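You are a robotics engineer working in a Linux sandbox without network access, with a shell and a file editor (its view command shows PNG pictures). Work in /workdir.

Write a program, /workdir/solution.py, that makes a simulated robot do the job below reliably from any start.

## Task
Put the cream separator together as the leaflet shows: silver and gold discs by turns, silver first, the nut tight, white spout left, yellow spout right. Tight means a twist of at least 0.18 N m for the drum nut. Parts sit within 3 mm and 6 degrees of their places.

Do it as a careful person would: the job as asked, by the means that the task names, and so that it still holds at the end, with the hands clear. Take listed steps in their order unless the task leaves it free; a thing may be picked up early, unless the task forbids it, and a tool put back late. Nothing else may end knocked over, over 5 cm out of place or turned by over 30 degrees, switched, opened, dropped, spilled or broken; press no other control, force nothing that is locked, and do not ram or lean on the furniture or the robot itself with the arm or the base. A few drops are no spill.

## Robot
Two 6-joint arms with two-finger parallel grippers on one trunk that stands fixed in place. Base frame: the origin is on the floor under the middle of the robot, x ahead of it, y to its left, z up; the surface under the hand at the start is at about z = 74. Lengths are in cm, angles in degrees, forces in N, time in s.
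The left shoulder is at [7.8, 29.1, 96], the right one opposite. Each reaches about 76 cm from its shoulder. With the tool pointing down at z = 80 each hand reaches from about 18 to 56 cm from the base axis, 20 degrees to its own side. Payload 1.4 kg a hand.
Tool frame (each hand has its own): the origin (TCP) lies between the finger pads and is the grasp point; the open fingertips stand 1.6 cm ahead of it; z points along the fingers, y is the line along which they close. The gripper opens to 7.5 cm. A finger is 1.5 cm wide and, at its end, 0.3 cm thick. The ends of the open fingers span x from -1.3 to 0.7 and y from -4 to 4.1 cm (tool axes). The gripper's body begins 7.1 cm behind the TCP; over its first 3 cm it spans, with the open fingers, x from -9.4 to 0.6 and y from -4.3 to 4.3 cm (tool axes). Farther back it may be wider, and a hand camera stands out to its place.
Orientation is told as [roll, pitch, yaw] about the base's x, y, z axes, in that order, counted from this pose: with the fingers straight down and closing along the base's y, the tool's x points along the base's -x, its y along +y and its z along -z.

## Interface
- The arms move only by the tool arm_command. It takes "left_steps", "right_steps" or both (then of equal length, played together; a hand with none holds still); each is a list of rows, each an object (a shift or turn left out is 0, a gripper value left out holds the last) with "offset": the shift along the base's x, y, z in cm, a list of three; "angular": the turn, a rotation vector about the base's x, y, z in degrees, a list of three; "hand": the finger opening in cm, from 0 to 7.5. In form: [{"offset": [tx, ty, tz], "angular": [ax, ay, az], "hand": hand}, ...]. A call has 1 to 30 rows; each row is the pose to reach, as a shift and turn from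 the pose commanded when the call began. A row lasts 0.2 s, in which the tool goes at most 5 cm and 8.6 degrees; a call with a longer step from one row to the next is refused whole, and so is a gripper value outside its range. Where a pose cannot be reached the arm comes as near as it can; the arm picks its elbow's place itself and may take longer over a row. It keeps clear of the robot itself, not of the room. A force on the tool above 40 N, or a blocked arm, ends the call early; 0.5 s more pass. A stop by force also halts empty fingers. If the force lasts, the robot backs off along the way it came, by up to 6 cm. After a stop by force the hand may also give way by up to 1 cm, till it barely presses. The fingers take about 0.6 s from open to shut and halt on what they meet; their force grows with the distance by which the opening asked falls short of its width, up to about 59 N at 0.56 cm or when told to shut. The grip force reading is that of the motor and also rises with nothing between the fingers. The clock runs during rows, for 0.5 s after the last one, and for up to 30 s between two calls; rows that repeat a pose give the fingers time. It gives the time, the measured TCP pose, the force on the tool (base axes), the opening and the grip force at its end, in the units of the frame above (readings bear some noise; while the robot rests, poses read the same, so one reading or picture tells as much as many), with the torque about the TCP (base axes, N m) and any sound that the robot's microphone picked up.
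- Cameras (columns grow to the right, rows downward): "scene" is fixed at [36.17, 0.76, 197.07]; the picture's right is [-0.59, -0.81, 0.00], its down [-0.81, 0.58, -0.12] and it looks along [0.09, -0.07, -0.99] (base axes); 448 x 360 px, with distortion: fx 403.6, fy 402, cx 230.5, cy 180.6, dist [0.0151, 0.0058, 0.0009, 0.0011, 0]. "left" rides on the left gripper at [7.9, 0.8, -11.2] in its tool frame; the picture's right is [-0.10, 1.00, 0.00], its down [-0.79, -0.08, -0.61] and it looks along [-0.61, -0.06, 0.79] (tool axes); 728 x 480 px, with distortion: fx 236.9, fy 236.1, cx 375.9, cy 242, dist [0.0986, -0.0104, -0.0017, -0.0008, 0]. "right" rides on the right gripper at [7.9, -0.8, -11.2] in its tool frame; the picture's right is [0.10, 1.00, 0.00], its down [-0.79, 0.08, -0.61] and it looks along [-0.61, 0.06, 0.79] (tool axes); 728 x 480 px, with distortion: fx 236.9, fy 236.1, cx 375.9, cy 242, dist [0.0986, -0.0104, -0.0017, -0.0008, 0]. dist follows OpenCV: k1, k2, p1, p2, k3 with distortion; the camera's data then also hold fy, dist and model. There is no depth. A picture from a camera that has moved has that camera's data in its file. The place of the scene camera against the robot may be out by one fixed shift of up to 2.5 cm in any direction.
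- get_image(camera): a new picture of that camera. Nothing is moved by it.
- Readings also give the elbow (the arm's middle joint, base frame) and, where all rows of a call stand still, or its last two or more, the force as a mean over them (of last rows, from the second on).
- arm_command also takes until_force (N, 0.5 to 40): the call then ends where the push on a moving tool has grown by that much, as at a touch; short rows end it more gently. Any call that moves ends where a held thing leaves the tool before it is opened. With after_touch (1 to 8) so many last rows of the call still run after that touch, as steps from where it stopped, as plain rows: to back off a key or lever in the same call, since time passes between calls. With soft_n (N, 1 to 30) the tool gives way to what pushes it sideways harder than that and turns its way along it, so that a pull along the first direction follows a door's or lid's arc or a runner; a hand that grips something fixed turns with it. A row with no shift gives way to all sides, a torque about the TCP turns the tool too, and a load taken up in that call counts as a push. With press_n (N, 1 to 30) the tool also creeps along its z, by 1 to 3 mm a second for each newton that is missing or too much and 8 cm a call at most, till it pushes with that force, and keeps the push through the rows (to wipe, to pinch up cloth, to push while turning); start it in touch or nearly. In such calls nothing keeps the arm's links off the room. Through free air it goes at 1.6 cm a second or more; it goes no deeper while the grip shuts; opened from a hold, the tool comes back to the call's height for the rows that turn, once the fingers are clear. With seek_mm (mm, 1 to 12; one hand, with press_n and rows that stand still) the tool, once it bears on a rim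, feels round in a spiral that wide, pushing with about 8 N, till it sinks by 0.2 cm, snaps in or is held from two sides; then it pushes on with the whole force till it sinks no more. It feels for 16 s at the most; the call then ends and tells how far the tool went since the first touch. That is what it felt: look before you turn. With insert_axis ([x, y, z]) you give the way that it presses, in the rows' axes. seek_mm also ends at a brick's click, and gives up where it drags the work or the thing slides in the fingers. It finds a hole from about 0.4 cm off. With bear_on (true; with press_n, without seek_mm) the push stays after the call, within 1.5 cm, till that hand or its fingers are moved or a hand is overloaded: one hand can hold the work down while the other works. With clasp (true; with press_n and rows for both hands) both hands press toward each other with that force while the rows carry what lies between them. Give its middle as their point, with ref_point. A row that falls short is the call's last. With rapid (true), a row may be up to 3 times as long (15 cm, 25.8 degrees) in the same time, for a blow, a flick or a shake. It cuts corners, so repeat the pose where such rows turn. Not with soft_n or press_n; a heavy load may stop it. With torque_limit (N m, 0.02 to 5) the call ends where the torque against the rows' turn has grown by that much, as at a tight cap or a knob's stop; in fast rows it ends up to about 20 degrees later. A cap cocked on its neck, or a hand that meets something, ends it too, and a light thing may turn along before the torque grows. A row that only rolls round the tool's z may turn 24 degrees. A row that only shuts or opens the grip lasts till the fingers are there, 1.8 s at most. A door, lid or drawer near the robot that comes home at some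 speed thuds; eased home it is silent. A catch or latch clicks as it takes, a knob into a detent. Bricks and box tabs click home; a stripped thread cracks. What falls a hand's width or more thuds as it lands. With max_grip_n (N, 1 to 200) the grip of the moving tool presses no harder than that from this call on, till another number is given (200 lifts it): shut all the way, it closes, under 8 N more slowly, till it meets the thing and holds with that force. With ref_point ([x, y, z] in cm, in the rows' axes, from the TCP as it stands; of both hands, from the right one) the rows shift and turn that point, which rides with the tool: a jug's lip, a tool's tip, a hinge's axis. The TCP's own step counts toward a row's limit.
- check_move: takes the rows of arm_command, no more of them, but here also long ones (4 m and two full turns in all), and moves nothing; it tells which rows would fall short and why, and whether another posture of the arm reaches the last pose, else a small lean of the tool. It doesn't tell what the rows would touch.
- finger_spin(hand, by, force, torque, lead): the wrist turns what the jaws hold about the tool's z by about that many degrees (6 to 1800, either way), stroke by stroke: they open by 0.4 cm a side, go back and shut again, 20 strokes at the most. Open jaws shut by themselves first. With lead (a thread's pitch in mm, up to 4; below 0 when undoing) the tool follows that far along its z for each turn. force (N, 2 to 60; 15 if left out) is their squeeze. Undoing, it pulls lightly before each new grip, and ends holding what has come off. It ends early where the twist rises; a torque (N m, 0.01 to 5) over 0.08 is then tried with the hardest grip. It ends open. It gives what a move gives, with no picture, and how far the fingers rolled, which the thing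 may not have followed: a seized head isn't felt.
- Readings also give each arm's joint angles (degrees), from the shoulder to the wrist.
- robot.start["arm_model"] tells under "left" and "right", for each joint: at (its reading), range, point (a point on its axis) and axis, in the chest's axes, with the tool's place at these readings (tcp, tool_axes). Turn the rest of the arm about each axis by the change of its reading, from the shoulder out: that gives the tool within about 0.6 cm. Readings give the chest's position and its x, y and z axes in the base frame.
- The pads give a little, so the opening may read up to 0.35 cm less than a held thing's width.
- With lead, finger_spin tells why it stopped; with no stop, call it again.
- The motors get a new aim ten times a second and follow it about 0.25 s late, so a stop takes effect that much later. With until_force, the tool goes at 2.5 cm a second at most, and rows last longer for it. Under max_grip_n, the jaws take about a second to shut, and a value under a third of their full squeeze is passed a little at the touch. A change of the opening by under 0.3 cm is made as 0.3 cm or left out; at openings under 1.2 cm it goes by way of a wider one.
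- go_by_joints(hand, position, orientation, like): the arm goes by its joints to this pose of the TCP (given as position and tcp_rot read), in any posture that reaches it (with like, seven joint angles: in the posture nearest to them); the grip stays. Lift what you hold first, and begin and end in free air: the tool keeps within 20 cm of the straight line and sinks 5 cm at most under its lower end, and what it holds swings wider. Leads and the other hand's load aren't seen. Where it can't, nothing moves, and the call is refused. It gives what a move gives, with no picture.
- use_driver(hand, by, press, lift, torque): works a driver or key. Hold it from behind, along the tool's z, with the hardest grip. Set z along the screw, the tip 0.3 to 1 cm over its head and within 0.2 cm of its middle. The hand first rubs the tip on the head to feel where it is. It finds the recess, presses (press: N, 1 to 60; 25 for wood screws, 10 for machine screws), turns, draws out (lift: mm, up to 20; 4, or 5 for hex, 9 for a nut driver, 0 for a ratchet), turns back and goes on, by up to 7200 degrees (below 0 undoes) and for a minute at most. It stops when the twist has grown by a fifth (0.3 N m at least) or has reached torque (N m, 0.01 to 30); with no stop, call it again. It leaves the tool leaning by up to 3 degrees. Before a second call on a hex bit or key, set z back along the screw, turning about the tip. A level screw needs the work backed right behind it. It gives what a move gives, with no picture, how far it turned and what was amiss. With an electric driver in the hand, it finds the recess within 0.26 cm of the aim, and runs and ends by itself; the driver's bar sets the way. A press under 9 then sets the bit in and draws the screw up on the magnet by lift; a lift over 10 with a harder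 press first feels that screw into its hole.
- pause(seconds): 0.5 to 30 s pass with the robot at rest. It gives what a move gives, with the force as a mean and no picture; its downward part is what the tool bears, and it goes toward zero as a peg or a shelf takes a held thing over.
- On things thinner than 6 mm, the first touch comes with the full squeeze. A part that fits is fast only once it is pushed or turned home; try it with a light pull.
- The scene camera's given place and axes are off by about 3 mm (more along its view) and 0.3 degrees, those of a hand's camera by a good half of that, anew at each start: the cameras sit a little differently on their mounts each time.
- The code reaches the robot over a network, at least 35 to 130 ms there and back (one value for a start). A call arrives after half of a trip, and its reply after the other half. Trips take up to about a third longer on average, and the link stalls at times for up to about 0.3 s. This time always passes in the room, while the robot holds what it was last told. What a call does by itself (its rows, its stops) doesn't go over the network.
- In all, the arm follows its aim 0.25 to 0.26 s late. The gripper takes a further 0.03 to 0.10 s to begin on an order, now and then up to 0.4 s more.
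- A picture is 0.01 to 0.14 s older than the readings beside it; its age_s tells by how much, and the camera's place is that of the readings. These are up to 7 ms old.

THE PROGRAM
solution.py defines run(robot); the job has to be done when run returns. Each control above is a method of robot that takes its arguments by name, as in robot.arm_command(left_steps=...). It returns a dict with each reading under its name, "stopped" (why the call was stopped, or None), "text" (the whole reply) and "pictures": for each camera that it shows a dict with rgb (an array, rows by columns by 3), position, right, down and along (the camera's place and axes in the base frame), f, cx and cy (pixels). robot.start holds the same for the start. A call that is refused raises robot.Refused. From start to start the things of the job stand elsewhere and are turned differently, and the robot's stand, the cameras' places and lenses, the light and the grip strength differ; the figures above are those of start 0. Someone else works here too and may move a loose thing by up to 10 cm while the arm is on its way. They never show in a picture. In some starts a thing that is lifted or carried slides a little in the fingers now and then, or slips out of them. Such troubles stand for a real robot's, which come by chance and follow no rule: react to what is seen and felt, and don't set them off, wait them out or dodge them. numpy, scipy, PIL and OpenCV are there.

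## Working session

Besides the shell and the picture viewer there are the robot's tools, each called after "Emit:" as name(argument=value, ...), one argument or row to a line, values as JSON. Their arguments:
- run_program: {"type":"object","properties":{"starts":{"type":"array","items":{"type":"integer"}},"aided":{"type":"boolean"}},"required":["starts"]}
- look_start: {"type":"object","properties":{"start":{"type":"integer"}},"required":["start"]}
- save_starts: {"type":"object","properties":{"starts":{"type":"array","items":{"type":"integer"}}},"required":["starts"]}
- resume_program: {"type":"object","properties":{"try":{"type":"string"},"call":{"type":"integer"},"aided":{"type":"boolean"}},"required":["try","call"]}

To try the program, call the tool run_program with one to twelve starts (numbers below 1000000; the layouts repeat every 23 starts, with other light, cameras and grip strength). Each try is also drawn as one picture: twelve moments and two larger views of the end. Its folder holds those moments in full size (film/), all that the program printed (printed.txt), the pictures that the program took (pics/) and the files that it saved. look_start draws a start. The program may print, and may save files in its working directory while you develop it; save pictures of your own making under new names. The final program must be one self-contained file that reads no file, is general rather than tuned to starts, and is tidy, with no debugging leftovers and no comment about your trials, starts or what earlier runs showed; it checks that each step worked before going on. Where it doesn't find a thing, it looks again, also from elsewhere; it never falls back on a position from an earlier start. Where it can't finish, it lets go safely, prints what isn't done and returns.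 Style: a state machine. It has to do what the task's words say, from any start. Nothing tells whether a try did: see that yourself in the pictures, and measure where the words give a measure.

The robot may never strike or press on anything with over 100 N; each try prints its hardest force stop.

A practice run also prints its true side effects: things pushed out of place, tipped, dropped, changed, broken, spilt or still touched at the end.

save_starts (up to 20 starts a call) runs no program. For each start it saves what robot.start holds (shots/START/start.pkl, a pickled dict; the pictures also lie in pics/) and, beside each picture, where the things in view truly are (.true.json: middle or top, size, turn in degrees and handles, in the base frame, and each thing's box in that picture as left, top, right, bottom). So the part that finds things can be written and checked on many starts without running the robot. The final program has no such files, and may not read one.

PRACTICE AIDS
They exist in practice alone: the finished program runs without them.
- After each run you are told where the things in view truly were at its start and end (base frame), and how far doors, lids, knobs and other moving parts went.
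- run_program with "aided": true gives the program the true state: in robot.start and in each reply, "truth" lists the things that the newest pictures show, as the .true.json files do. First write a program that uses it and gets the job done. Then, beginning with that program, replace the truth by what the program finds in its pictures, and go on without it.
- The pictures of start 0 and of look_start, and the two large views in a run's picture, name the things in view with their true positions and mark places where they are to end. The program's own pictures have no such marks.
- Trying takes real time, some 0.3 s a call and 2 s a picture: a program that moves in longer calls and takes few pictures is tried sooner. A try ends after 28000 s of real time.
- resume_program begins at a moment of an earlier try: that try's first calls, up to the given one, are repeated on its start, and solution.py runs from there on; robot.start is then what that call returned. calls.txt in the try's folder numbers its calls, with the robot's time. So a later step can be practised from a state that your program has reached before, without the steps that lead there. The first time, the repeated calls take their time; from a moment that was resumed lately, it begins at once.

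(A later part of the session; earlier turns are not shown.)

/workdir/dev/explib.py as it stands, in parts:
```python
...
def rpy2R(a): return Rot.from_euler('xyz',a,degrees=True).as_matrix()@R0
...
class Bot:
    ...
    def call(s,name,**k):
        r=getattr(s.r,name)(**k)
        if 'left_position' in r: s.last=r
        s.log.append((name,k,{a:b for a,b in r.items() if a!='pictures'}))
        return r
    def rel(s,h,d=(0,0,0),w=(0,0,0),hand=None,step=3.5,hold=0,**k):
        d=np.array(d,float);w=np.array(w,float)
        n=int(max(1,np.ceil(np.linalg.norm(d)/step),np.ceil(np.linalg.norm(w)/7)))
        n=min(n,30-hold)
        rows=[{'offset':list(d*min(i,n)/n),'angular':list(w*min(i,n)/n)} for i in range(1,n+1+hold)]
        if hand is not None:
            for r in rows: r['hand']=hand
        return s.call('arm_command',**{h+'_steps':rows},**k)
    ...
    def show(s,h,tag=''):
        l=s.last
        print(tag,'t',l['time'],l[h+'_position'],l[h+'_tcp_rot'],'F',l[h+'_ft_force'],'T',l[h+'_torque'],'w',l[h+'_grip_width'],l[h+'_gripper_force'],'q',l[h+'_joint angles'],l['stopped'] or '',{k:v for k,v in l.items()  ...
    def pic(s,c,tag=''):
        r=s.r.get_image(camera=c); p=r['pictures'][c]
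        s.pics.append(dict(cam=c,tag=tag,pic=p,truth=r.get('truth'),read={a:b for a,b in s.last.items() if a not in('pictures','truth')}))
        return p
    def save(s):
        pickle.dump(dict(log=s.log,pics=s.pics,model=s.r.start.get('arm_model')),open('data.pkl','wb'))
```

```bash
cd /workdir; d=$(ls -d runs/*|tail -1); echo $d; ls $d; cat $d/printed.txt | cut -c1-260
```

```text
runs/005_start0
calls.txt
data.pkl
film
film.png
pics
printed.txt
solution.py
/workdir/runs/005_start0 True
([45, 25, 100], [0, 0, 0]) t 3.8 [40.07, 21.77, 100.58] [0.4, -1.2, 0.5] F [-1.2, 0.7, -0.9] T [0.03, -0.02, -0.02] w 7.5 0.0 q [12.3, 27.5, 0.0, 64.2, 87.2, 90.7, 12.8]  {'left hand out of reach, approached as far as the arm can': 'row 5 (row 5: joint 4 at it
([55, 30, 98], [0, 0, 0]) t 4.6 [40.87, 22.28, 100.29] [0.4, -1.1, 0.4] F [-1.9, 1.3, -0.9] T [-0.01, -0.03, 0.01] w 7.5 0.0 q [11.3, 29.4, 0.0, 62.0, 87.6, 90.7, 11.7]  {'left hand out of reach, approached as far as the arm can': 'row 1 (row 1: joint 4 at its
([55, 30, 92], [0, 10, 0]) t 5.5 [41.67, 22.88, 99.65] [0.4, -0.5, 0.3] F [-2.4, 0.9, -0.6] T [0.01, 0.02, 0.03] w 7.5 0.1 q [10.2, 31.6, 0.0, 60.3, 87.7, 90.5, 10.5]  {'left hand out of reach, approached as far as the arm can': 'row 1 (row 1: joint 4 at its e
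([50, 38, 88], [0, 0, 0]) t 7.3 [49.71, 38.1, 88.01] [-0.1, 0.2, 0.4] F [-3.0, -0.3, 0.3] T [0.0, 0.03, 0.0] w 7.5 0.1 q [-9.6, 55.2, 0.0, 46.4, 78.6, 90.0, -9.2]  
([38, 37, 82], [0, 0, 0]) t 8.8 [37.23, 36.9, 81.97] [-0.5, 2.3, -0.5] F [0.9, -0.1, 0.2] T [0.0, 0.0, 0.01] w 7.5 0.1 q [-11.0, 30.9, 0.0, 103.5, 47.9, 89.9, -11.4]  
([37, 36, 80], [0, -20, 0]) t 10.3 [36.94, 35.96, 79.72] [0.5, -19.4, -0.7] F [2.1, 0.0, -0.3] T [0.02, 0.04, 0.01] w 7.5 0.1 q [-11.1, 16.5, 0.0, 131.1, 13.3, 86.6, -11.2]  
([33, 22, 84], [0, 0, 0]) t 11.9 [34.52, 22.0, 84.12] [-0.9, -4.5, -1.0] F [-1.5, -0.2, 0.4] T [-0.01, -0.04, -0.02] w 7.5 0.0 q [13.9, 18.0, 0.0, 115.9, 41.5, 90.2, 12.8]  
([42, 16, 95], [0, 0, 0]) t 13.6 [42.41, 15.73, 94.99] [-0.2, -0.7, 0.7] F [-1.6, -0.1, -0.5] T [-0.02, 0.02, 0.01] w 7.5 0.1 q [19.2, 36.7, 0.0, 62.8, 79.8, 90.1, 20.0]  
([44, 15, 90], [0, 0, -20]) t 14.9 [42.72, 15.05, 90.29] [0.6, 2.9, -17.8] F [-2.0, 0.8, -0.9] T [0.01, 0.06, 0.0] w 7.5 0.1 q [21.9, 43.2, 0.0, 63.2, 76.5, 90.4, 4.1]  
([53, 14, 88], [0, 0, -20]) t 16.1 [49.56, 14.34, 89.02] [0.4, -1.1, -20.2] F [-0.9, -0.2, 0.9] T [-0.03, -0.02, 0.03] w 7.5 0.0 q [19.9, 62.9, 0.0, 29.2, 86.8, 90.4, -0.2]  {'left hand out of reach, approached as far as the arm can': 'row 3 (row 3: joint 4 at
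([54, 14, 92], [0, 15, -20]) t 17.1 [49.13, 14.54, 88.79] [0.4, 0.2, -20.4] F [0.5, -0.3, 0.5] T [-0.01, 0.02, 0.05] w 7.5 0.1 q [19.9, 63.1, 0.0, 29.6, 87.5, 90.4, -0.4]  {'left hand out of reach, approached as far as the arm can': 'row 1 (row 1: joint 4 at i
([55, -5, 95], [0, 0, -35]) t 18.0 [49.26, 14.28, 88.83] [0.4, -0.1, -20.6] F [0.2, -0.8, 0.8] T [-0.01, -0.02, 0.03] w 7.5 0.1 q [20.2, 63.7, 0.0, 28.2, 88.0, 90.4, -0.4]  {'left hand out of reach, approached as far as the arm can': 'row 1 (row 1: joint 4 at 
([56, -7, 90], [0, 0, -35]) t 18.9 [49.28, 14.01, 88.81] [0.4, -0.3, -20.9] F [-2.5, 0.8, -1.1] T [-0.02, -0.03, 0.02] w 7.5 0.0 q [20.5, 64.4, 0.0, 26.9, 88.4, 90.4, -0.4]  {'left hand out of reach, approached as far as the arm can': 'row 1 (row 1: joint 4 at
([57, -8, 92], [0, 15, -35]) t 19.7 [49.2, 13.79, 88.83] [0.4, -0.3, -21.2] F [-1.1, 0.4, 0.2] T [-0.01, -0.01, 0.01] w 7.5 0.1 q [20.7, 64.4, 0.0, 26.9, 88.5, 90.4, -0.4]  {'left hand out of reach, approached as far as the arm can': 'row 1 (row 1: joint 4 at 
([50, 0, 95], [0, -30, -35]) t 21.4 [49.42, 0.38, 94.52] [0.1, -27.8, -34.8] F [2.0, -2.6, 0.2] T [0.05, 0.01, 0.02] w 7.5 0.1 q [34.3, 43.5, 0.0, 54.2, 54.5, 89.9, -0.5]  
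([35, 35, 100], [0, 0, 0]) t 24.3 [35.87, 34.34, 100.06] [-0.2, -2.4, 0.2] F [0.8, 0.0, -1.7] T [-0.07, -0.04, 0.01] w 7.5 0.0 q [-7.5, 14.1, 0.0, 83.6, 79.9, 89.5, -7.3]  
([45, -35, 100], [0, 0, 0]) t 26.0 [41.96, -35.28, 99.84] [-0.1, -1.1, 1.0] F [-1.8, 0.5, -1.8] T [-0.03, -0.02, 0.02] w 7.5 0.1 q [-7.4, 31.0, 0.0, 60.7, 87.3, 90.0, -8.3]  {'right hand out of reach, approached as far as the arm can': 'row 5 (row 5: joint 4 a
([52, -28, 92], [0, 0, 0]) t 27.5 [47.55, -30.85, 95.17] [0.2, 0.1, 0.7] F [-0.8, 0.0, -1.5] T [0.01, 0.06, 0.02] w 7.5 0.0 q [-1.1, 47.0, 0.0, 44.9, 88.2, 89.8, -1.7]  {'right hand out of reach, approached as far as the arm can': 'row 4 (row 4: joint 4 at its
([54, -29, 85], [0, 0, 0]) t 28.9 [53.6, -29.01, 85.14] [0.1, -0.3, 0.1] F [-0.4, 0.2, -0.3] T [-0.01, -0.02, 0.01] w 7.5 0.0 q [1.1, 73.2, 0.0, 17.8, 88.7, 89.9, 1.0]  {'right hand out of reach, approached as far as the arm can': 'row 4 (row 4: joint 4 at its
([42, -27, 83], [0, 0, 0]) t 30.4 [41.78, -27.07, 83.17] [0.2, 0.6, -0.3] F [0.9, 0.5, -0.1] T [-0.04, 0.02, 0.03] w 7.5 0.0 q [4.1, 35.9, 0.0, 91.8, 52.9, 89.8, 4.3]  
([42, -30, 92], [0, 0, 0]) t 31.7 [43.06, -29.59, 91.43] [0.2, -2.1, -1.4] F [0.7, -0.4, 0.4] T [-0.02, -0.02, -0.03] w 7.5 0.1 q [0.4, 30.9, 0.0, 79.9, 67.2, 89.9, 1.8]  
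([43, -36, 90], [0, 0, 0]) t 32.7 [42.54, -36.03, 90.46] [0.0, 0.7, -0.7] F [-1.5, 0.7, -0.5] T [0.02, -0.01, -0.01] w 7.5 0.1 q [-8.4, 33.8, 0.0, 78.0, 68.9, 90.1, -7.7]  
([41, -52, 92], [0, 0, 0]) t 34.4 [41.05, -52.23, 92.0] [-0.7, -0.2, 0.2] F [-1.2, 0.4, -0.3] T [0.0, -0.01, -0.01] w 7.5 0.0 q [-29.2, 42.5, 0.0, 60.0, 77.0, 90.5, -29.4]  
([42, -53, 85], [0, 0, 0]) t 35.7 [41.65, -52.92, 85.15] [0.1, 1.1, 0.8] F [-0.7, 0.1, 0.3] T [-0.01, 0.05, -0.06] w 7.5 0.1 q [-29.6, 48.3, 0.0, 65.6, 67.1, 90.4, -30.3]  
([50, -50, 95], [0, -20, -20]) t 37.4 [49.83, -50.18, 94.37] [-0.2, -19.2, -17.9] F [-0.1, 0.2, -1.0] T [0.0, 0.03, 0.05] w 7.5 0.0 q [-24.9, 41.4, 0.0, 56.2, 63.3, 87.9, -6.6]  
([60, -56, 92], [0, 0, -20]) t 38.5 [52.57, -51.37, 94.1] [0.4, -16.9, -19.3] F [0.8, -0.4, -0.5] T [0.03, -0.05, 0.03] w 7.5 0.0 q [-24.8, 62.6, 0.0, 17.3, 83.4, 88.0, -5.3]  {'right hand out of reach, approached as far as the arm can': "row 1 (row 1: the arm
([62, -57, 90], [0, 0, -20]) t 39.4 [52.15, -51.16, 94.3] [0.5, -16.1, -19.3] F [0.1, -0.6, -0.7] T [0.02, 0.01, 0.03] w 7.5 0.1 q [-24.8, 62.8, 0.0, 16.2, 85.0, 88.0, -5.3]  {'right hand out of reach, approached as far as the arm can': "row 1 (row 1: the arm 
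([66, -31, 88], [0, -10, 0]) t 40.2 [52.39, -50.16, 93.85] [0.6, -15.3, -18.6] F [1.5, -1.1, 0.6] T [0.02, 0.03, -0.02] w 7.5 0.1 q [-23.7, 60.9, 0.0, 21.0, 82.9, 88.0, -4.9]  {'right hand out of reach, approached as far as the arm can': "row 1 (row 1: the arm
([69, -31, 84], [0, -10, 0]) t 41.1 [53.54, -48.55, 93.4] [0.4, -15.8, -16.8] F [-0.2, 0.6, 0.8] T [-0.02, 0.0, 0.03] w 7.5 0.0 q [-21.5, 61.5, 0.0, 21.0, 81.7, 88.4, -4.5]  {'right hand out of reach, approached as far as the arm can': "row 1 (row 1: the arm c
([55, -20, 95], [0, 0, 20]) t 42.6 [54.01, -37.92, 93.43] [-0.7, -10.2, -4.2] F [0.7, 0.0, -0.9] T [0.09, -0.04, 0.0] w 7.5 0.0 q [-9.0, 62.7, 0.0, 18.4, 88.8, 89.8, -4.7]  {'right hand out of reach, approached as far as the arm can': 'row 4 (row 4: joint 4 at
([55, -8, 92], [0, 0, 25]) t 43.8 [54.02, -32.33, 93.22] [-1.5, -8.9, 2.6] F [-1.4, 0.4, -0.4] T [0.04, -0.01, 0.02] w 7.5 0.0 q [-2.1, 60.3, 0.0, 23.5, 87.2, 90.8, -4.7]  {'right hand out of reach, approached as far as the arm can': 'row 2 (row 2: joint 4 at 
```

```bash
cd /workdir; cat > dev/mont.py <<'E'
import sys,pickle,cv2,numpy as np
# mont.py run idx,idx,... [scale] [cols] [x0,y0,x1,y1]
d=pickle.load(open(sys.argv[1]+'/data.pkl','rb'))
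idx=[int(x) for x in sys.argv[2].split(',')]
sc=float(sys.argv[3]) if len(sys.argv)>3 else 1
cols=int(sys.argv[4]) if len(sys.argv)>4 else 2
box=[int(x) for x in sys.argv[5].split(',')] if len(sys.argv)>5 else [0,0,728,360]
ims=[]
for i in idx:
    im=d['pics'][i]['pic']['rgb'][:,:,::-1]
    if im.shape[1]!=728:
        c=np.zeros((480,728,3),np.uint8); c[:im.shape[0],:im.shape[1]]=im; im=c
    im=cv2.resize(im[box[1]:box[3],box[0]:box[2]],None,fx=sc,fy=sc,interpolation=cv2.INTER_CUBIC)
    cv2.putText(im,str(i),(5,20),0,0.7,(0,255,0),2); ims.append(im)
while len(ims)%cols: ims.append(ims[0]*0)
cv2.imwrite('/workdir/tmp/a.png',np.vstack([np.hstack(ims[i:i+cols]) for i in range(0,len(ims),cols)]))
E
python3 dev/mont.py runs/005_start0 3,4,6,8,9,14 1.25 2
```

```text
(no output)
```

View /workdir/tmp/a.png

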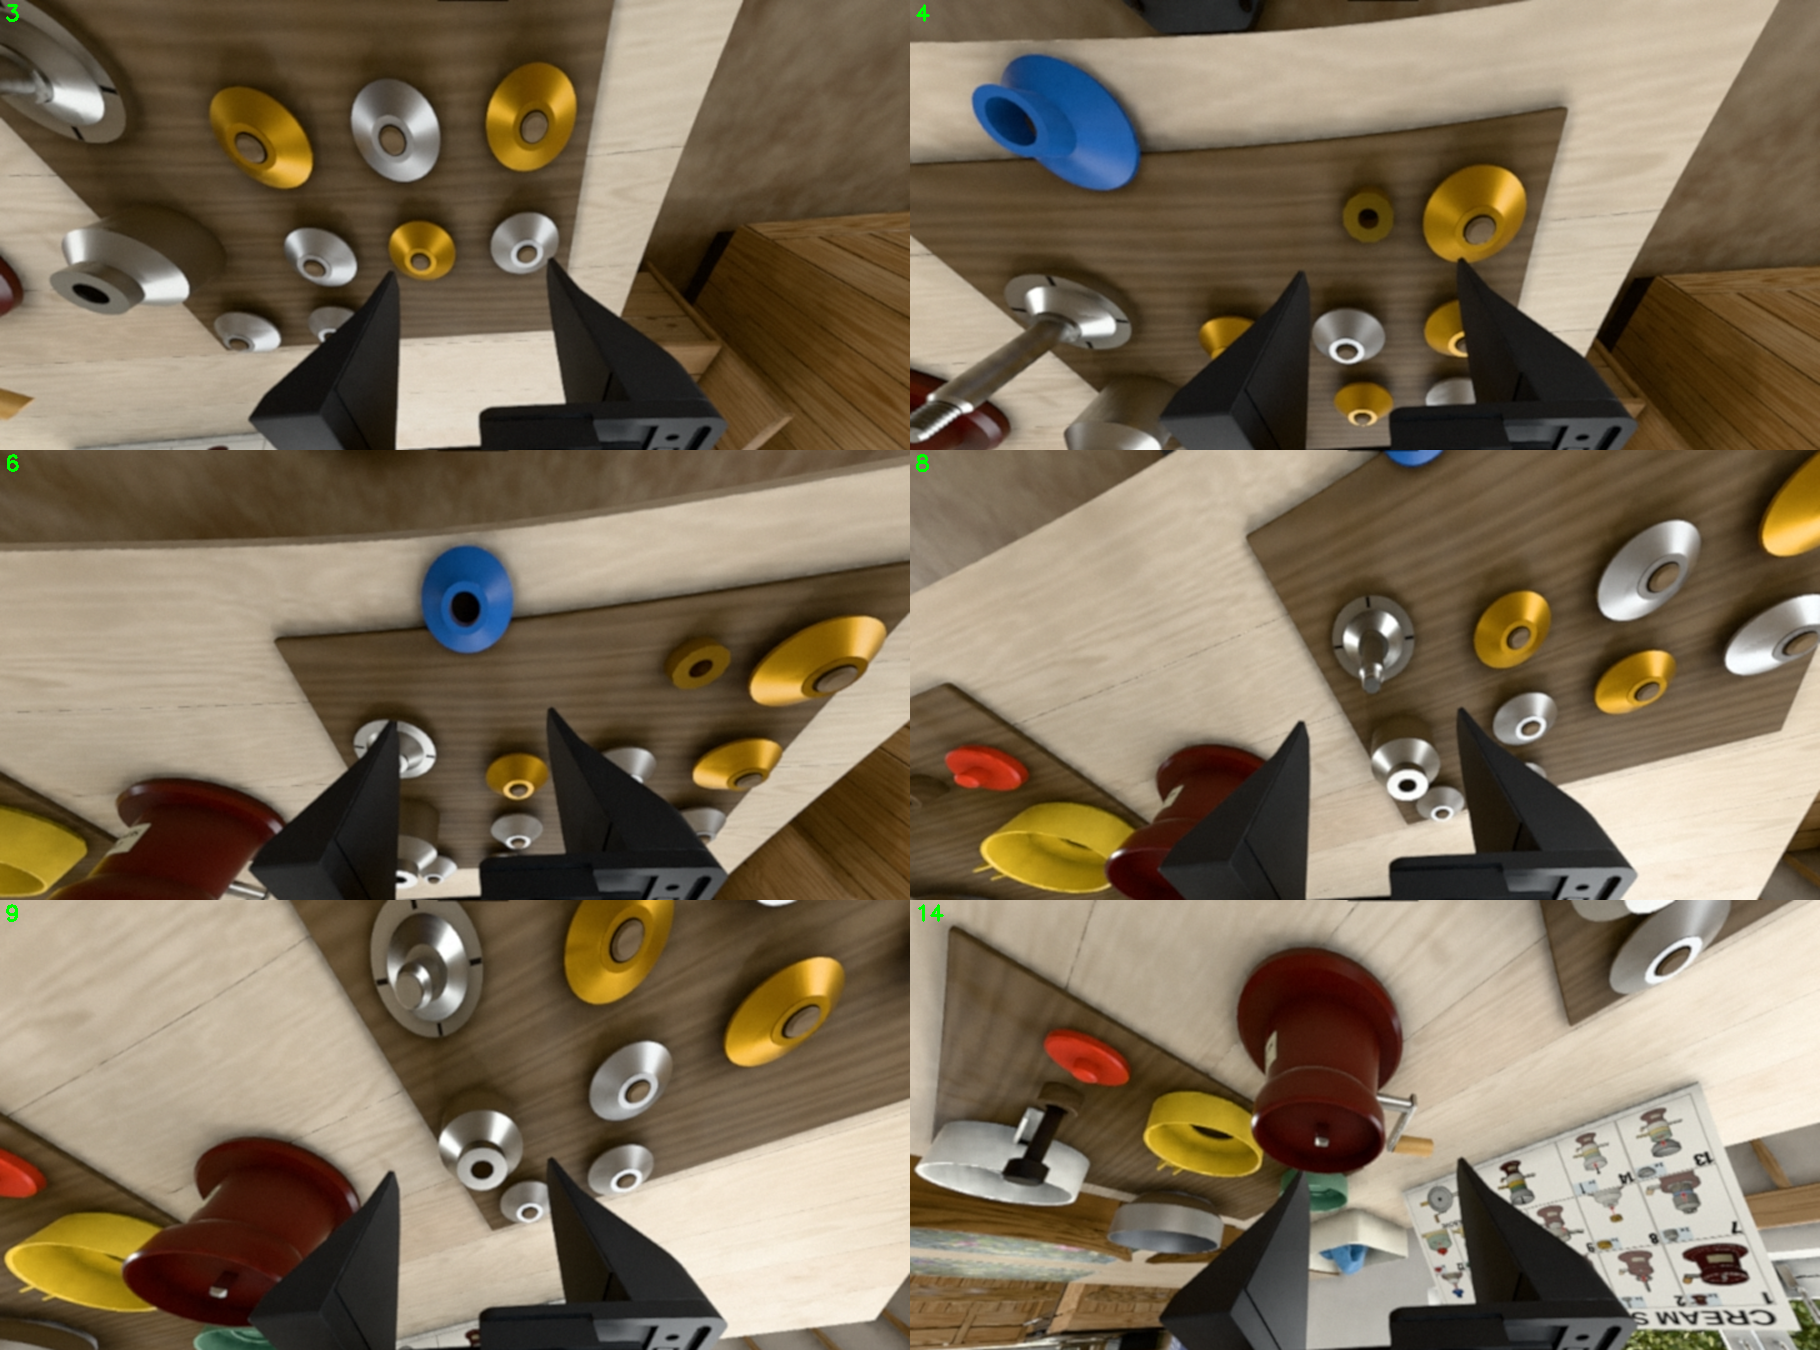

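```bash
cd /workdir; python3 dev/mont.py runs/005_start0 17,18,19,22,25,30 1.25 2
```

```text
(no output)
```

View /workdir/tmp/a.png

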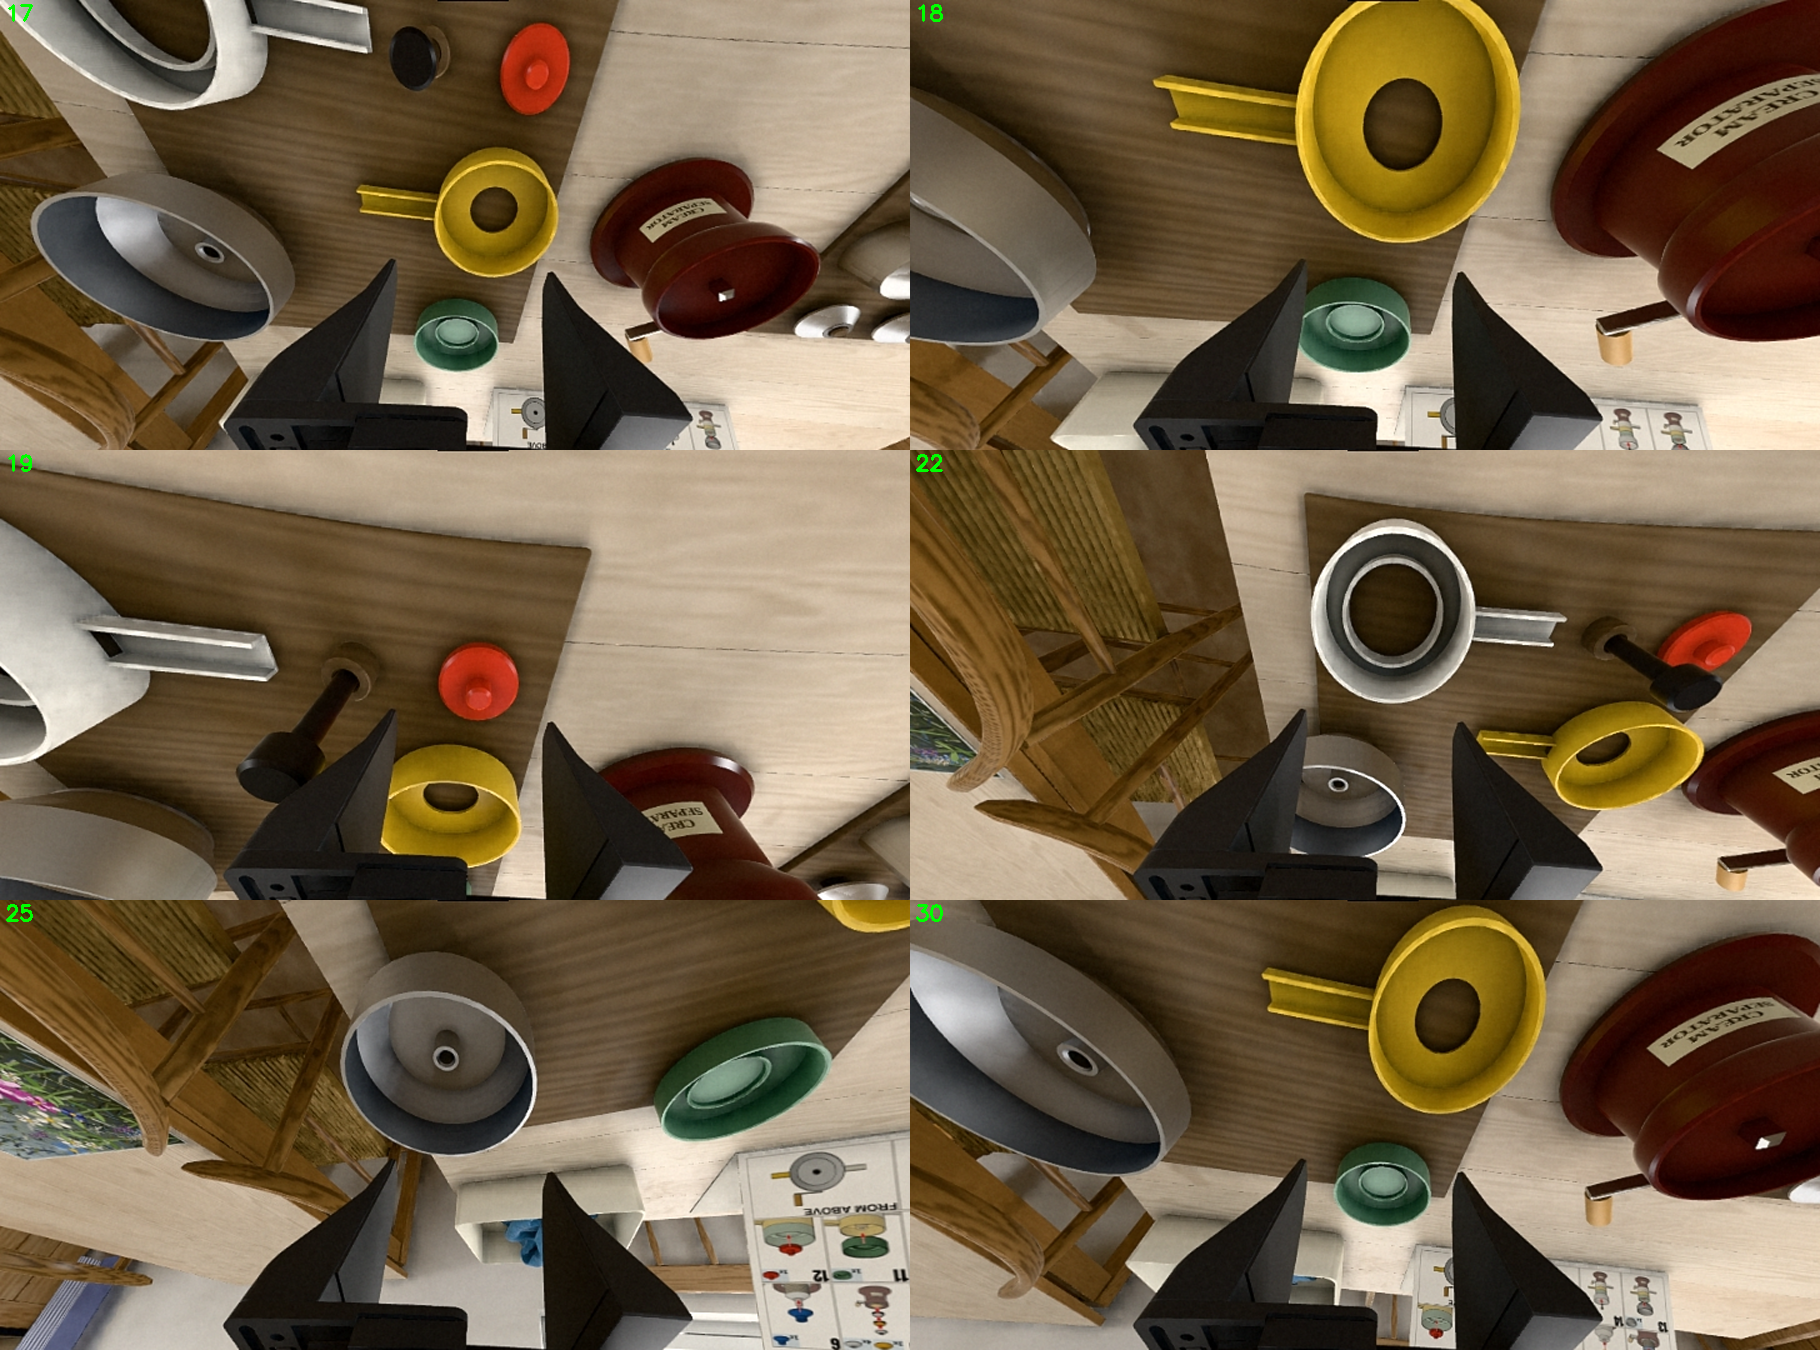

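```bash
cd /workdir; cat > dev/kin.py <<'E'
import numpy as np
from scipy.spatial.transform import Rotation as Rot
def rotv(w):
    return cv2.Rodrigues(np.asarray(w,float))[0]
def logR(R): return cv2.Rodrigues(R)[0].ravel()
JJ=[0,1,3,4,5,6]
class Kin:
    def __init__(s,m,chest=(0,0,96.),axes=np.eye(3)):
        A=np.array(axes).T; c=np.array(chest)
        s.q0=np.radians(np.array(m['at'])[JJ]); s.rng=np.radians(np.array(m['range'])[JJ])
        s.pt=np.array(m['point'])[JJ]@A.T+c; s.ax=np.array(m['axis'])[JJ]@A.T; s.ax/=np.linalg.norm(s.ax,axis=1)[:,None]
        s.p0=A@np.array(m['tcp'])+c; u,_,v=np.linalg.svd(A@np.array(m['tool_axes']).T); s.R0=u@v
    def chain(s,q):
        R=np.eye(3);t=np.zeros(3);P=[];A=[]
        for i in range(6):
            P.append(R@s.pt[i]+t);A.append(R@s.ax[i])
            Ri=rotv(s.ax[i]*(q[i]-s.q0[i])); t=t+R@(s.pt[i]-Ri@s.pt[i]); R=R@Ri
        return R@s.p0+t,R@s.R0,np.array(P),np.array(A)
    def fk(s,q): return s.chain(q)[:2]
    def jac(s,q):
        p,R,P,A=s.chain(q); return np.vstack([np.cross(A,p-P).T,A.T])
    def ik(s,p,R,q,n=40):
        q=np.array(q,float); W=np.array([1,1,1,20,20,20.])
        for i in range(n):
            pp,RR,P,A=s.chain(q); e=np.r_[p-pp,logR(R@RR.T)]*W
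            if np.linalg.norm(e)<1e-3: break
            J=np.vstack([np.cross(A,pp-P).T,A.T])*W[:,None]
            dq=np.linalg.solve(J.T@J+np.eye(6)*0.5,J.T@e); dq*=min(1,0.4/np.abs(dq).max())
            q=np.clip(q+dq,s.rng[:,0],s.rng[:,1]); q[2]=max(q[2],np.radians(16))
        return q,np.linalg.norm(e)
def tilted(az,tilt,roll=0):
    # tool pointing toward azimuth az, tilted from straight down; closing axis level
    return Rot.from_euler('zyz',[roll,-tilt,az],degrees=True).as_matrix()@np.diag([-1.,1,-1])
E
cat > tmp/k1.py <<'E'
import cv2,pickle
exec(open('dev/explib.py').read());exec(open('dev/kin.py').read())
d=pickle.load(open('runs/005_start0/data.pkl','rb'))
st=pickle.load(open('shots/0/start.pkl','rb'))
K={h:Kin(d['model'][h],st['chest position'],st['chest axes']) for h in('left','right')}
for pc in d['pics'][::2]:
    h=pc['cam'];r=pc['read']
    p,R=K[h].fk(np.radians(np.array(r[h+'_joint angles'])[JJ]))
    Rr=rpy2R(r[h+'_tcp_rot']); c=pc['pic']
    print(h,(p-r[h+'_position']).round(2),np.degrees(logR(R@Rr.T)).round(2), (Rr.T@(c['position']-r[h+'_position'])).round(2),(Rr.T@c['along']).round(4),(Rr.T@c['right']).round(4))
# reach: min and max tilt for r,z
k=K['right']
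print('z\\r',*['%7d'%r for r in range(20,72,4)])
for z in [76,80,85,90,95,100,105,110,115,120]:
    row=[]
    for r in range(20,72,4):
        ok=[]
        for t in range(0,100,5):
            q,e=k.ik(np.array([6+r,-30,z]),tilted(0,t),np.radians([0,30,80,50,90,0]))
            qd=np.degrees(q)
            if e<0.01 and abs(qd[3])<84 and 24<qd[2]<170: ok.append(t)
        row.append('%3d-%-3d'%(ok[0],ok[-1]) if ok else '   -   ')
    print('%3d'%z,*row)
E
python3 tmp/k1.py
```

```text
left [-0.01  0.01 -0.01] [ 0.04 -0.03 -0.02] [  7.85   0.86 -11.11] [-0.6094 -0.0615  0.7906] [-9.99e-02  9.95e-01  4.00e-04]
left [ 0.    0.03 -0.04] [ 0.02  0.01 -0.03] [  7.83   0.86 -11.08] [-0.6098 -0.0618  0.7901] [-9.97e-02  9.95e-01  9.00e-04]
left [ 0.02  0.03 -0.01] [-0.05 -0.06  0.07] [  7.72   0.9  -10.96] [-0.618  -0.0599  0.7839] [-0.0995  0.9951 -0.0022]
left [ 0.02 -0.01  0.03] [ 0.08 -0.03 -0.08] [  7.99   0.67 -11.3 ] [-0.6    -0.0528  0.7982] [-0.0904  0.9959 -0.002 ]
left [ 0.01 -0.04  0.02] [-0.   -0.04 -0.02] [  7.78   0.94 -11.05] [-0.6102 -0.0652  0.7895] [-1.068e-01  9.943e-01 -4.000e-04]
left [ 0.   -0.   -0.02] [0.   0.   0.07] [  7.87   0.82 -11.11] [-0.6099 -0.0594  0.7903] [-9.790e-02  9.952e-01 -9.000e-04]
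left [ 0.01 -0.05 -0.01] [ 0.01 -0.   -0.03] [  7.82   0.85 -11.11] [-0.6095 -0.0602  0.7905] [-9.890e-02  9.951e-01 -3.000e-04]
left [ 0.01 -0.   -0.01] [ 0.05 -0.04 -0.06] [  7.83   0.85 -11.02] [-0.6164 -0.061   0.785 ] [-9.930e-02  9.951e-01 -6.000e-04]
right [-0.04 -0.03 -0.04] [-0.04  0.11 -0.11] [  7.86  -0.84 -11.2 ] [-0.6086  0.0581  0.7912] [9.520e-02 9.954e-01 1.000e-04]
right [-0.04  0.02  0.01] [ 0.01  0.01 -0.01] [  7.9   -0.85 -11.09] [-0.6041  0.0578  0.7948] [ 9.440e-02  9.956e-01 -7.000e-04]
right [-0.05  0.01 -0.04] [-0.03  0.11 -0.02] [  7.95  -0.88 -11.32] [-0.6033  0.0585  0.7954] [9.730e-02 9.952e-01 6.000e-04]
right [-0.05  0.01 -0.02] [ 0.02  0.01 -0.02] [  7.89  -0.94 -11.27] [-0.608   0.063   0.7914] [ 0.1019  0.9948 -0.001 ]
right [-0.03 -0.05 -0.  ] [ 0.   -0.01 -0.03] [  7.82  -0.76 -11.2 ] [-0.6106  0.0559  0.79  ] [ 9.100e-02  9.959e-01 -1.000e-04]
right [0.   0.01 0.02] [-0.03 -0.   -0.01] [  7.84  -0.81 -11.21] [-0.6088  0.0576  0.7912] [0.0956 0.9954 0.0012]
right [-0.05 -0.05  0.03] [-0.09 -0.05 -0.06] [  7.85  -0.79 -11.19] [-0.6108  0.058   0.7896] [0.0965 0.9953 0.0015]
right [-0.03 -0.03  0.06] [-0.04 -0.    0.04] [  7.83  -0.84 -11.26] [-0.61    0.0589  0.7901] [9.700e-02 9.952e-01 9.000e-04]
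z\r      20      24      28      32      36      40      44      48      52      56      60      64      68
 76   0-25    0-35    0-45    0-55    0-60    0-65    0-70    0-75   10-80   20-80   30-90   40-95   50-95 
 80   0-30    0-40    0-50    0-60    0-65    0-70    0-75    0-75   10-80   20-85   30-90   40-95   50-95 
 85   0-40    0-45    0-55    0-60    0-75    0-75    0-80    5-80   15-85   25-90   30-95   40-95   50-95 
 90   0-55    0-55    0-60    0-70    0-80    0-80    0-85   10-85   20-90   25-95   35-95   45-95   55-95 
 95   0-70    0-70    0-70    0-75    0-85    0-90   10-90   15-95   20-95   30-95   40-95   50-95   60-95 
100   0-75    0-80    0-85    0-85    5-95   10-95   15-95   20-95   30-95   35-95   45-95   55-95   60-95 
105  10-85   10-95   10-95   15-95   15-95   20-95   25-95   30-95   35-95   45-95   50-95   60-95   70-95 
110  25-95   25-95   20-95   25-95   25-95   25-95   30-95   35-95   45-95   50-95   60-95   65-95   75-95 
115  35-95   35-95   35-95   35-95   35-95   35-95   40-95   45-95   50-95   60-95   65-95   75-95   80-95 
120  50-95   45-95   45-95   45-95   45-95   45-95   50-95   55-95   60-95   65-95   75-95   80-95   90-95 
```

```bash
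cd /workdir; cat > dev/bot2.py <<'E'
class Bot2(Bot):
    def __init__(s,robot):
        super().__init__(robot); st=robot.start
        s.K={h:Kin(st['arm_model'][h],st['chest position'],st['chest axes']) for h in('left','right')}
        s.qc={h:s.q(h) for h in s.K}
    def q(s,h): return np.radians(np.array(s.last[h+'_joint angles'])[JJ])
    def rows(s,h,qs,hand=None,**k):
        p0,Rc=s.K[h].fk(s.qc[h]); rows=[]
        for q in qs:
            p,R=s.K[h].fk(q); r={'offset':list(p-p0),'angular':list(np.degrees(logR(R@Rc.T)))}
            if hand is not None: r['hand']=hand
            rows.append(r)
        r=s.call('arm_command',**{h+'_steps':rows},**k); s.qc[h]=np.array(qs[-1]); return r
    def goq(s,h,q,hold=0,step=3.,**k):
        q0=s.qc[h]; P=[s.K[h].fk(q0+(q-q0)*t) for t in np.linspace(0,1,9)]
        m=max(max(np.linalg.norm(a[0]-b[0])/step,np.degrees(np.linalg.norm(logR(a[1]@b[1].T)))/6) for a,b in zip(P,P[1:]))
        n=int(max(1,np.ceil(m*8)))
        if n+hold>30:
            s.goq(h,(q+q0)/2,step=step,**k); return s.goq(h,q,hold,step,**k)
        return s.rows(h,[q0+(q-q0)*min(1,i/n) for i in range(1,n+1+hold)],**k)
    def ik(s,h,p,R):
        q,e=s.K[h].ik(np.array(p,float),R,s.qc[h])
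        if e>0.02: print('IK short',e,p)
        return q
    def gop(s,h,p,R,**k): return s.goq(h,s.ik(h,p,R),**k)
    def line(s,h,p,R,n=None,hold=0,**k):
        p0,Rc=s.K[h].fk(s.qc[h]); w=logR(R@Rc.T); p=np.array(p,float)
        n=n or int(max(1,np.ceil(np.linalg.norm(p-p0)/2),np.ceil(np.degrees(np.linalg.norm(w))/5)))
        qs=[s.ik(h,p0+(p-p0)*i/n,rotv(w*i/n)@Rc) for i in range(1,n+1)]
        return s.rows(h,qs+[qs[-1]]*hold,**k)
    def err(s,h): return np.degrees(s.q(h)-s.qc[h]).round(1)
    def az(s,h,p): return np.degrees(np.arctan2(p[1]-(30 if h=='left' else -30),p[0]-6))
E
cat > dev/mk.sh <<'E'
#!/bin/bash
cat /workdir/dev/explib.py /workdir/dev/kin.py /workdir/dev/bot2.py "$@" > /workdir/solution.py
E
cat > dev/e2.py <<'E'
def run(robot):
    b=Bot2(robot); h='right'
    b.gop('left',[35,35,100],tilted(0,10))
    b.gop(h,[45,-15,98],tilted(20,30)); print(b.err(h))
    for t in (0.5,1,3):
        b.call('pause',seconds=t); print('pause',t,b.err(h))
    q0=b.qc[h].copy()
    out=[]
    for d in [0.5,1,1.5,2,3,4,6,5.5,5,4.5,4,3,2,1,0,-2,-1,0,1]:
        b.rows(h,[q0+np.radians(d)*np.array([.5,.5,.5,-1,1,1])]*2); print(d,np.degrees(b.q(h)-q0).round(1),b.err(h),b.last[h+'_ft_force'])
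    P=np.array([57.9,-12.4,85]);R=tilted(20,30)
    b.gop(h,P+[-2,0,6],R,hand=4.);b.pic(h)
    b.line(h,P,R);b.show(h);b.pic(h)
    b.line(h,P,R,hand=0,hold=4);b.show(h);b.pic(h)
    for i in range(1,9):
        b.line(h,P+[-1.2*i,0,0],R,hold=1);b.show(h);print(b.err(h))
        if b.last['stopped']: break
    b.pic(h)
    b.rel(h,hand=4,hold=3); b.rel(h,[0,0,6]); b.pic(h);b.pic('scene')
    b.save()
E
dev/mk.sh dev/e2.py; cat > dev/last.sh <<'E'
#!/bin/bash
d=$(ls -d /workdir/runs/*|tail -1); echo $d; cut -c1-${1:-200} $d/printed.txt
E
chmod +x dev/last.sh
```

```text
(no output)
```

Emit:
run_program(
  starts=[0],
)

```text
start 0: the program ran to its end; ended at 45 s after 43 calls; force stops 0; side effects: none; picture: runs/006_start0/film.png
truly, at the start (base frame, cm): cream separator stand middle [55.5, -7.3, 79.9], turned -55.0 degrees; drum foot middle [42.2, 14.5, 79.6], turned -104.0 degrees; silver cone disc middle [45.4, 33.7, 76.9], turned -89.0 degrees; gold cone disc middle [36.5, 42.2, 76.9], turned -89.0 degrees; silver cone disc middle [62.6, 14.8, 76.9], turned -89.0 degrees; gold cone disc middle [54.1, 33.9, 76.9], turned -89.0 degrees; silver cone disc middle [53.9, 42.6, 76.9], turned -89.0 degrees; gold cone disc middle [45.6, 25.0, 76.9], turned -89.0 degrees; silver cone disc middle [62.4, 23.8, 76.9], turned -89.0 degrees; gold cone disc middle [45.2, 42.4, 76.9], turned -89.0 degrees; silver cone disc middle [54.3, 25.2, 76.9], turned -89.0 degrees; blue neck disc middle [31.0, 21.7, 76.0], turned -44.0 degrees; drum hood middle [53.1, 13.4, 78.4], turned 119.0 degrees; white milk spout middle [39.6, -48.8, 77.6], turned -90.0 degrees; yellow cream spout middle [51.7, -32.0, 77.1], turned -90.0 degrees; float chamber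 middle [70.2, -30.7, 76.8], turned -22.0 degrees
truly, at the end (base frame, cm): cream separator stand middle [53.2, -9.6, 79.9], turned -89.0 degrees; drum foot middle [42.2, 14.5, 79.6], turned -104.0 degrees; silver cone disc middle [45.4, 33.7, 76.9], turned -89.0 degrees; gold cone disc middle [36.5, 42.2, 76.9], turned -89.0 degrees; silver cone disc middle [62.6, 14.8, 76.9], turned -89.0 degrees; gold cone disc middle [54.1, 33.9, 76.9], turned -89.0 degrees; silver cone disc middle [53.9, 42.6, 76.9], turned -89.0 degrees; gold cone disc middle [45.6, 25.0, 76.9], turned -89.0 degrees; silver cone disc middle [62.4, 23.8, 76.9], turned -89.0 degrees; gold cone disc middle [45.2, 42.4, 76.9], turned -89.0 degrees; silver cone disc middle [54.3, 25.2, 76.9], turned -89.0 degrees; blue neck disc middle [31.0, 21.7, 76.0], turned -44.0 degrees; drum hood middle [53.1, 13.4, 78.4], turned 119.0 degrees; white milk spout middle [39.6, -48.8, 77.6], turned -90.0 degrees; yellow cream spout middle [51.7, -32.0, 77.1], turned -90.0 degrees; float chamber middle [70.2, -30.7, 76.8], turned -22.0 degrees
  2.5  1.8 -4.3  4.4  4.6] [-0.1  0.5 -0.2 -0.3  0.4  0.6] [-0.9, -0.8, -1.6]
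3 [ 1.6  2.   1.5 -3.5  3.6  3.8] [ 0.1  0.5 -0.  -0.5  0.6  0.8] [-0.2, -0.6, -1.1]
2 [ 1.1  1.5  1.1 -2.6  2.6  2.8] [ 0.1  0.5  0.1 -0.6  0.6  0.8] [-0.5, 0.1, -0.4]
1 [ 0.5  1.1  0.5 -1.6  1.6  1.6] [ 0.   0.6 -0.  -0.6  0.6  0.6] [0.4, 0.2, -0.9]
0 [-0.1  0.4  0.1 -0.5  0.4  0.4] [-0.1  0.4  0.1 -0.5  0.4  0.4] [0.8, 0.4, -0.5]
-2 [-1.  -0.8 -0.5  0.9 -1.4 -1.3] [ 0.   0.2  0.5 -1.1  0.6  0.7] [-0.1, -0.2, -1.2]
-1 [-0.7 -0.5 -0.5  1.  -1.3 -1.3] [-0.2  0.  -0.   0.  -0.3 -0.3] [-0.8, -0.2, 0.1]
0 [-0.1 -0.2 -0.   0.6 -0.4 -0.9] [-0.1 -0.2 -0.   0.6 -0.4 -0.9] [-0.3, -0.3, 0.1]
1 [ 0.3  0.5  0.7 -0.5  0.5  0.1] [-0.2  0.   0.2  0.5 -0.5 -0.9] [-0.6, -0.7, -0.4]
 t 32.2 [57.53, -12.5, 85.18] [-0.2, -29.0, 19.4] F [-4.5, -2.0, 5.3] T [0.05, 0.14, 0.04] w 4.0 0.1 q [18.8, 48.9, 0.0, 66.4, 35.7, 89.9, -0.5]  
 t 34.1 [57.16, -12.31, 85.16] [-0.7, -28.1, 26.4] F [-6.8, -4.5, 6.0] T [0.48, 0.08, 1.46] w 1.71 59.2 q [18.7, 49.0, 0.0, 65.8, 37.1, 87.1, -6.7]  
 t 35.1 [56.98, -12.22, 85.2] [-1.6, -30.4, 27.7] F [3.3, -3.1, 5.2] T [0.26, 0.43, 1.64] w 1.64 59.4 q [18.9, 46.5, 0.0, 71.1, 32.2, 87.1, -7.6]  
[-0.2  0.3 -0.9  0.3 -2.4 -6.8]
 t 36.1 [56.29, -12.8, 85.18] [-3.6, -30.7, 28.1] F [4.7, -4.7, 5.7] T [0.23, 0.37, 1.3] w 1.08 59.1 q [19.2, 43.9, 0.0, 75.9, 29.3, 89.1, -7.6]  
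[-0.3  0.4 -0.9 -0.5 -0.7 -7.2]
 t 37.1 [55.44, -13.05, 85.22] [-4.5, -31.3, 27.2] F [4.3, -5.9, 1.5] T [0.36, 0.14, 1.12] w 0.93 58.8 q [19.6, 41.3, 0.0, 80.5, 26.6, 90.5, -6.5]  
[-0.4  0.4 -0.7 -1.3  0.5 -6.5]
 t 38.0 [54.63, -13.33, 85.2] [-4.8, -31.9, 25.5] F [8.3, -5.1, -0.5] T [0.29, 0.33, 0.81] w 0.81 58.9 q [19.9, 39.0, 0.0, 84.8, 24.0, 91.8, -4.8]  
[-0.6  0.6 -0.6 -2.1  1.5 -5.3]
 t 39.0 [53.65, -13.69, 85.22] [-5.5, -32.0, 24.5] F [6.5, -6.7, -0.3] T [0.36, 0.14, 0.61] w 0.71 58.4 q [20.3, 36.8, 0.0, 88.6, 22.3, 93.2, -3.6]  
[-0.8  0.7 -0.8 -2.2  2.7 -4.5]
 t 40.0 [52.42, -14.06, 85.19] [-6.4, -31.8, 24.2] F [8.8, -8.3, 0.2] T [0.34, 0.18, 0.53] w 0.59 59.1 q [20.8, 34.3, 0.0, 92.7, 20.9, 94.6, -2.9]  
[-0.8  0.5 -0.5 -2.1  3.8 -4.3]
 t 41.0 [51.59, -14.29, 85.19] [-6.8, -32.7, 21.5] F [10.9, -7.8, 0.4] T [0.25, 0.09, 0.03] w 0.59 59.0 q [21.3, 32.2, 0.0, 96.5, 18.6, 96.7, -0.1]  
[-0.9  0.7 -0.3 -3.1  5.6 -2. ]
 t 42.0 [50.66, -14.62, 85.21] [-7.0, -33.4, 18.8] F [12.0, -7.5, -1.4] T [0.16, -0.1, -0.54] w 0.59 59.2 q [21.8, 30.1, 0.0, 100.1, 16.7, 98.7, 2.6]  
[-1.1  0.8 -0.2 -3.7  7.3  0.1]
```

```bash
cd /workdir; dev/last.sh | head -30; python3 dev/mont.py $(ls -d runs/*|tail -1) 0,1,2,3 1 2
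```

```text
/workdir/runs/006_start0
[ 0.  -0.1  0.1  1.4 -0.3  1.5]
pause 0.5 [-0.1 -0.1  0.2  0.5 -0.3  0.6]
pause 1 [-0.1 -0.1  0.2  0.5 -0.3  0.6]
pause 3 [-0.1 -0.1  0.2  0.5 -0.3  0.6]
0.5 [0.2 0.  0.3 0.  0.1 0.6] [-0.  -0.2  0.   0.5 -0.4  0.1] [-0.9, 0.3, 0.2]
1 [ 0.4  0.3  0.5 -0.4  0.4  0.7] [-0.1 -0.2 -0.   0.6 -0.6 -0.3] [0.5, -0.5, -0.1]
1.5 [ 0.7  0.7  0.5 -0.7  0.9  1. ] [-0.  -0.  -0.3  0.8 -0.6 -0.5] [0.5, -0.7, 0.6]
2 [ 0.8  1.2  0.5 -1.1  1.3  1.3] [-0.2  0.2 -0.5  0.9 -0.7 -0.7] [-0.3, -0.4, 0.2]
3 [ 1.4  1.2  1.9 -2.9  2.3  2.2] [-0.1 -0.3  0.4  0.1 -0.7 -0.8] [0.0, -0.9, 1.0]
4 [ 1.8  1.7  2.  -3.5  3.2  3.1] [-0.2 -0.3 -0.   0.5 -0.8 -0.9] [0.0, 0.5, 0.4]
6 [ 2.7  2.9  2.7 -5.1  5.1  5.2] [-0.3 -0.1 -0.3  0.9 -0.9 -0.8] [-0.1, 0.5, 1.3]
5.5 [ 2.6  2.9  2.7 -5.2  5.2  5.2] [-0.1  0.2 -0.1  0.3 -0.3 -0.3] [0.4, -0.1, 0.0]
5 [ 2.3  2.8  2.7 -5.2  5.   5.2] [-0.2  0.3  0.2 -0.2  0.   0.2] [1.1, 0.1, -0.3]
4.5 [ 2.3  2.8  2.1 -4.8  5.   5.1] [ 0.1  0.6 -0.2 -0.3  0.5  0.6] [0.4, -0.5, -0.6]
4 [ 1.9  2.5  1.8 -4.3  4.4  4.6] [-0.1  0.5 -0.2 -0.3  0.4  0.6] [-0.9, -0.8, -1.6]
3 [ 1.6  2.   1.5 -3.5  3.6  3.8] [ 0.1  0.5 -0.  -0.5  0.6  0.8] [-0.2, -0.6, -1.1]
2 [ 1.1  1.5  1.1 -2.6  2.6  2.8] [ 0.1  0.5  0.1 -0.6  0.6  0.8] [-0.5, 0.1, -0.4]
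1 [ 0.5  1.1  0.5 -1.6  1.6  1.6] [ 0.   0.6 -0.  -0.6  0.6  0.6] [0.4, 0.2, -0.9]
0 [-0.1  0.4  0.1 -0.5  0.4  0.4] [-0.1  0.4  0.1 -0.5  0.4  0.4] [0.8, 0.4, -0.5]
-2 [-1.  -0.8 -0.5  0.9 -1.4 -1.3] [ 0.   0.2  0.5 -1.1  0.6  0.7] [-0.1, -0.2, -1.2]
-1 [-0.7 -0.5 -0.5  1.  -1.3 -1.3] [-0.2  0.  -0.   0.  -0.3 -0.3] [-0.8, -0.2, 0.1]
0 [-0.1 -0.2 -0.   0.6 -0.4 -0.9] [-0.1 -0.2 -0.   0.6 -0.4 -0.9] [-0.3, -0.3, 0.1]
1 [ 0.3  0.5  0.7 -0.5  0.5  0.1] [-0.2  0.   0.2  0.5 -0.5 -0.9] [-0.6, -0.7, -0.4]
 t 32.2 [57.53, -12.5, 85.18] [-0.2, -29.0, 19.4] F [-4.5, -2.0, 5.3] T [0.05, 0.14, 0.04] w 4.0 0.1 q [18.8, 48.9, 0.0, 66.4, 35.7, 89.9, -0.5]  
 t 34.1 [57.16, -12.31, 85.16] [-0.7, -28.1, 26.4] F [-6.8, -4.5, 6.0] T [0.48, 0.08, 1.46] w 1.71 59.2 q [18.7, 49.0, 0.0, 65.8, 37.1, 87.1, -6.7]  
 t 35.1 [56.98, -12.22, 85.2] [-1.6, -30.4, 27.7] F [3.3, -3.1, 5.2] T [0.26, 0.43, 1.64] w 1.64 59.4 q [18.9, 46.5, 0.0, 71.1, 32.2, 87.1, -7.6]  
[-0.2  0.3 -0.9  0.3 -2.4 -6.8]
 t 36.1 [56.29, -12.8, 85.18] [-3.6, -30.7, 28.1] F [4.7, -4.7, 5.7] T [0.23, 0.37, 1.3] w 1.08 59.1 q [19.2, 43.9, 0.0, 75.9, 29.3, 89.1, -7.6]  
[-0.3  0.4 -0.9 -0.5 -0.7 -7.2]
```

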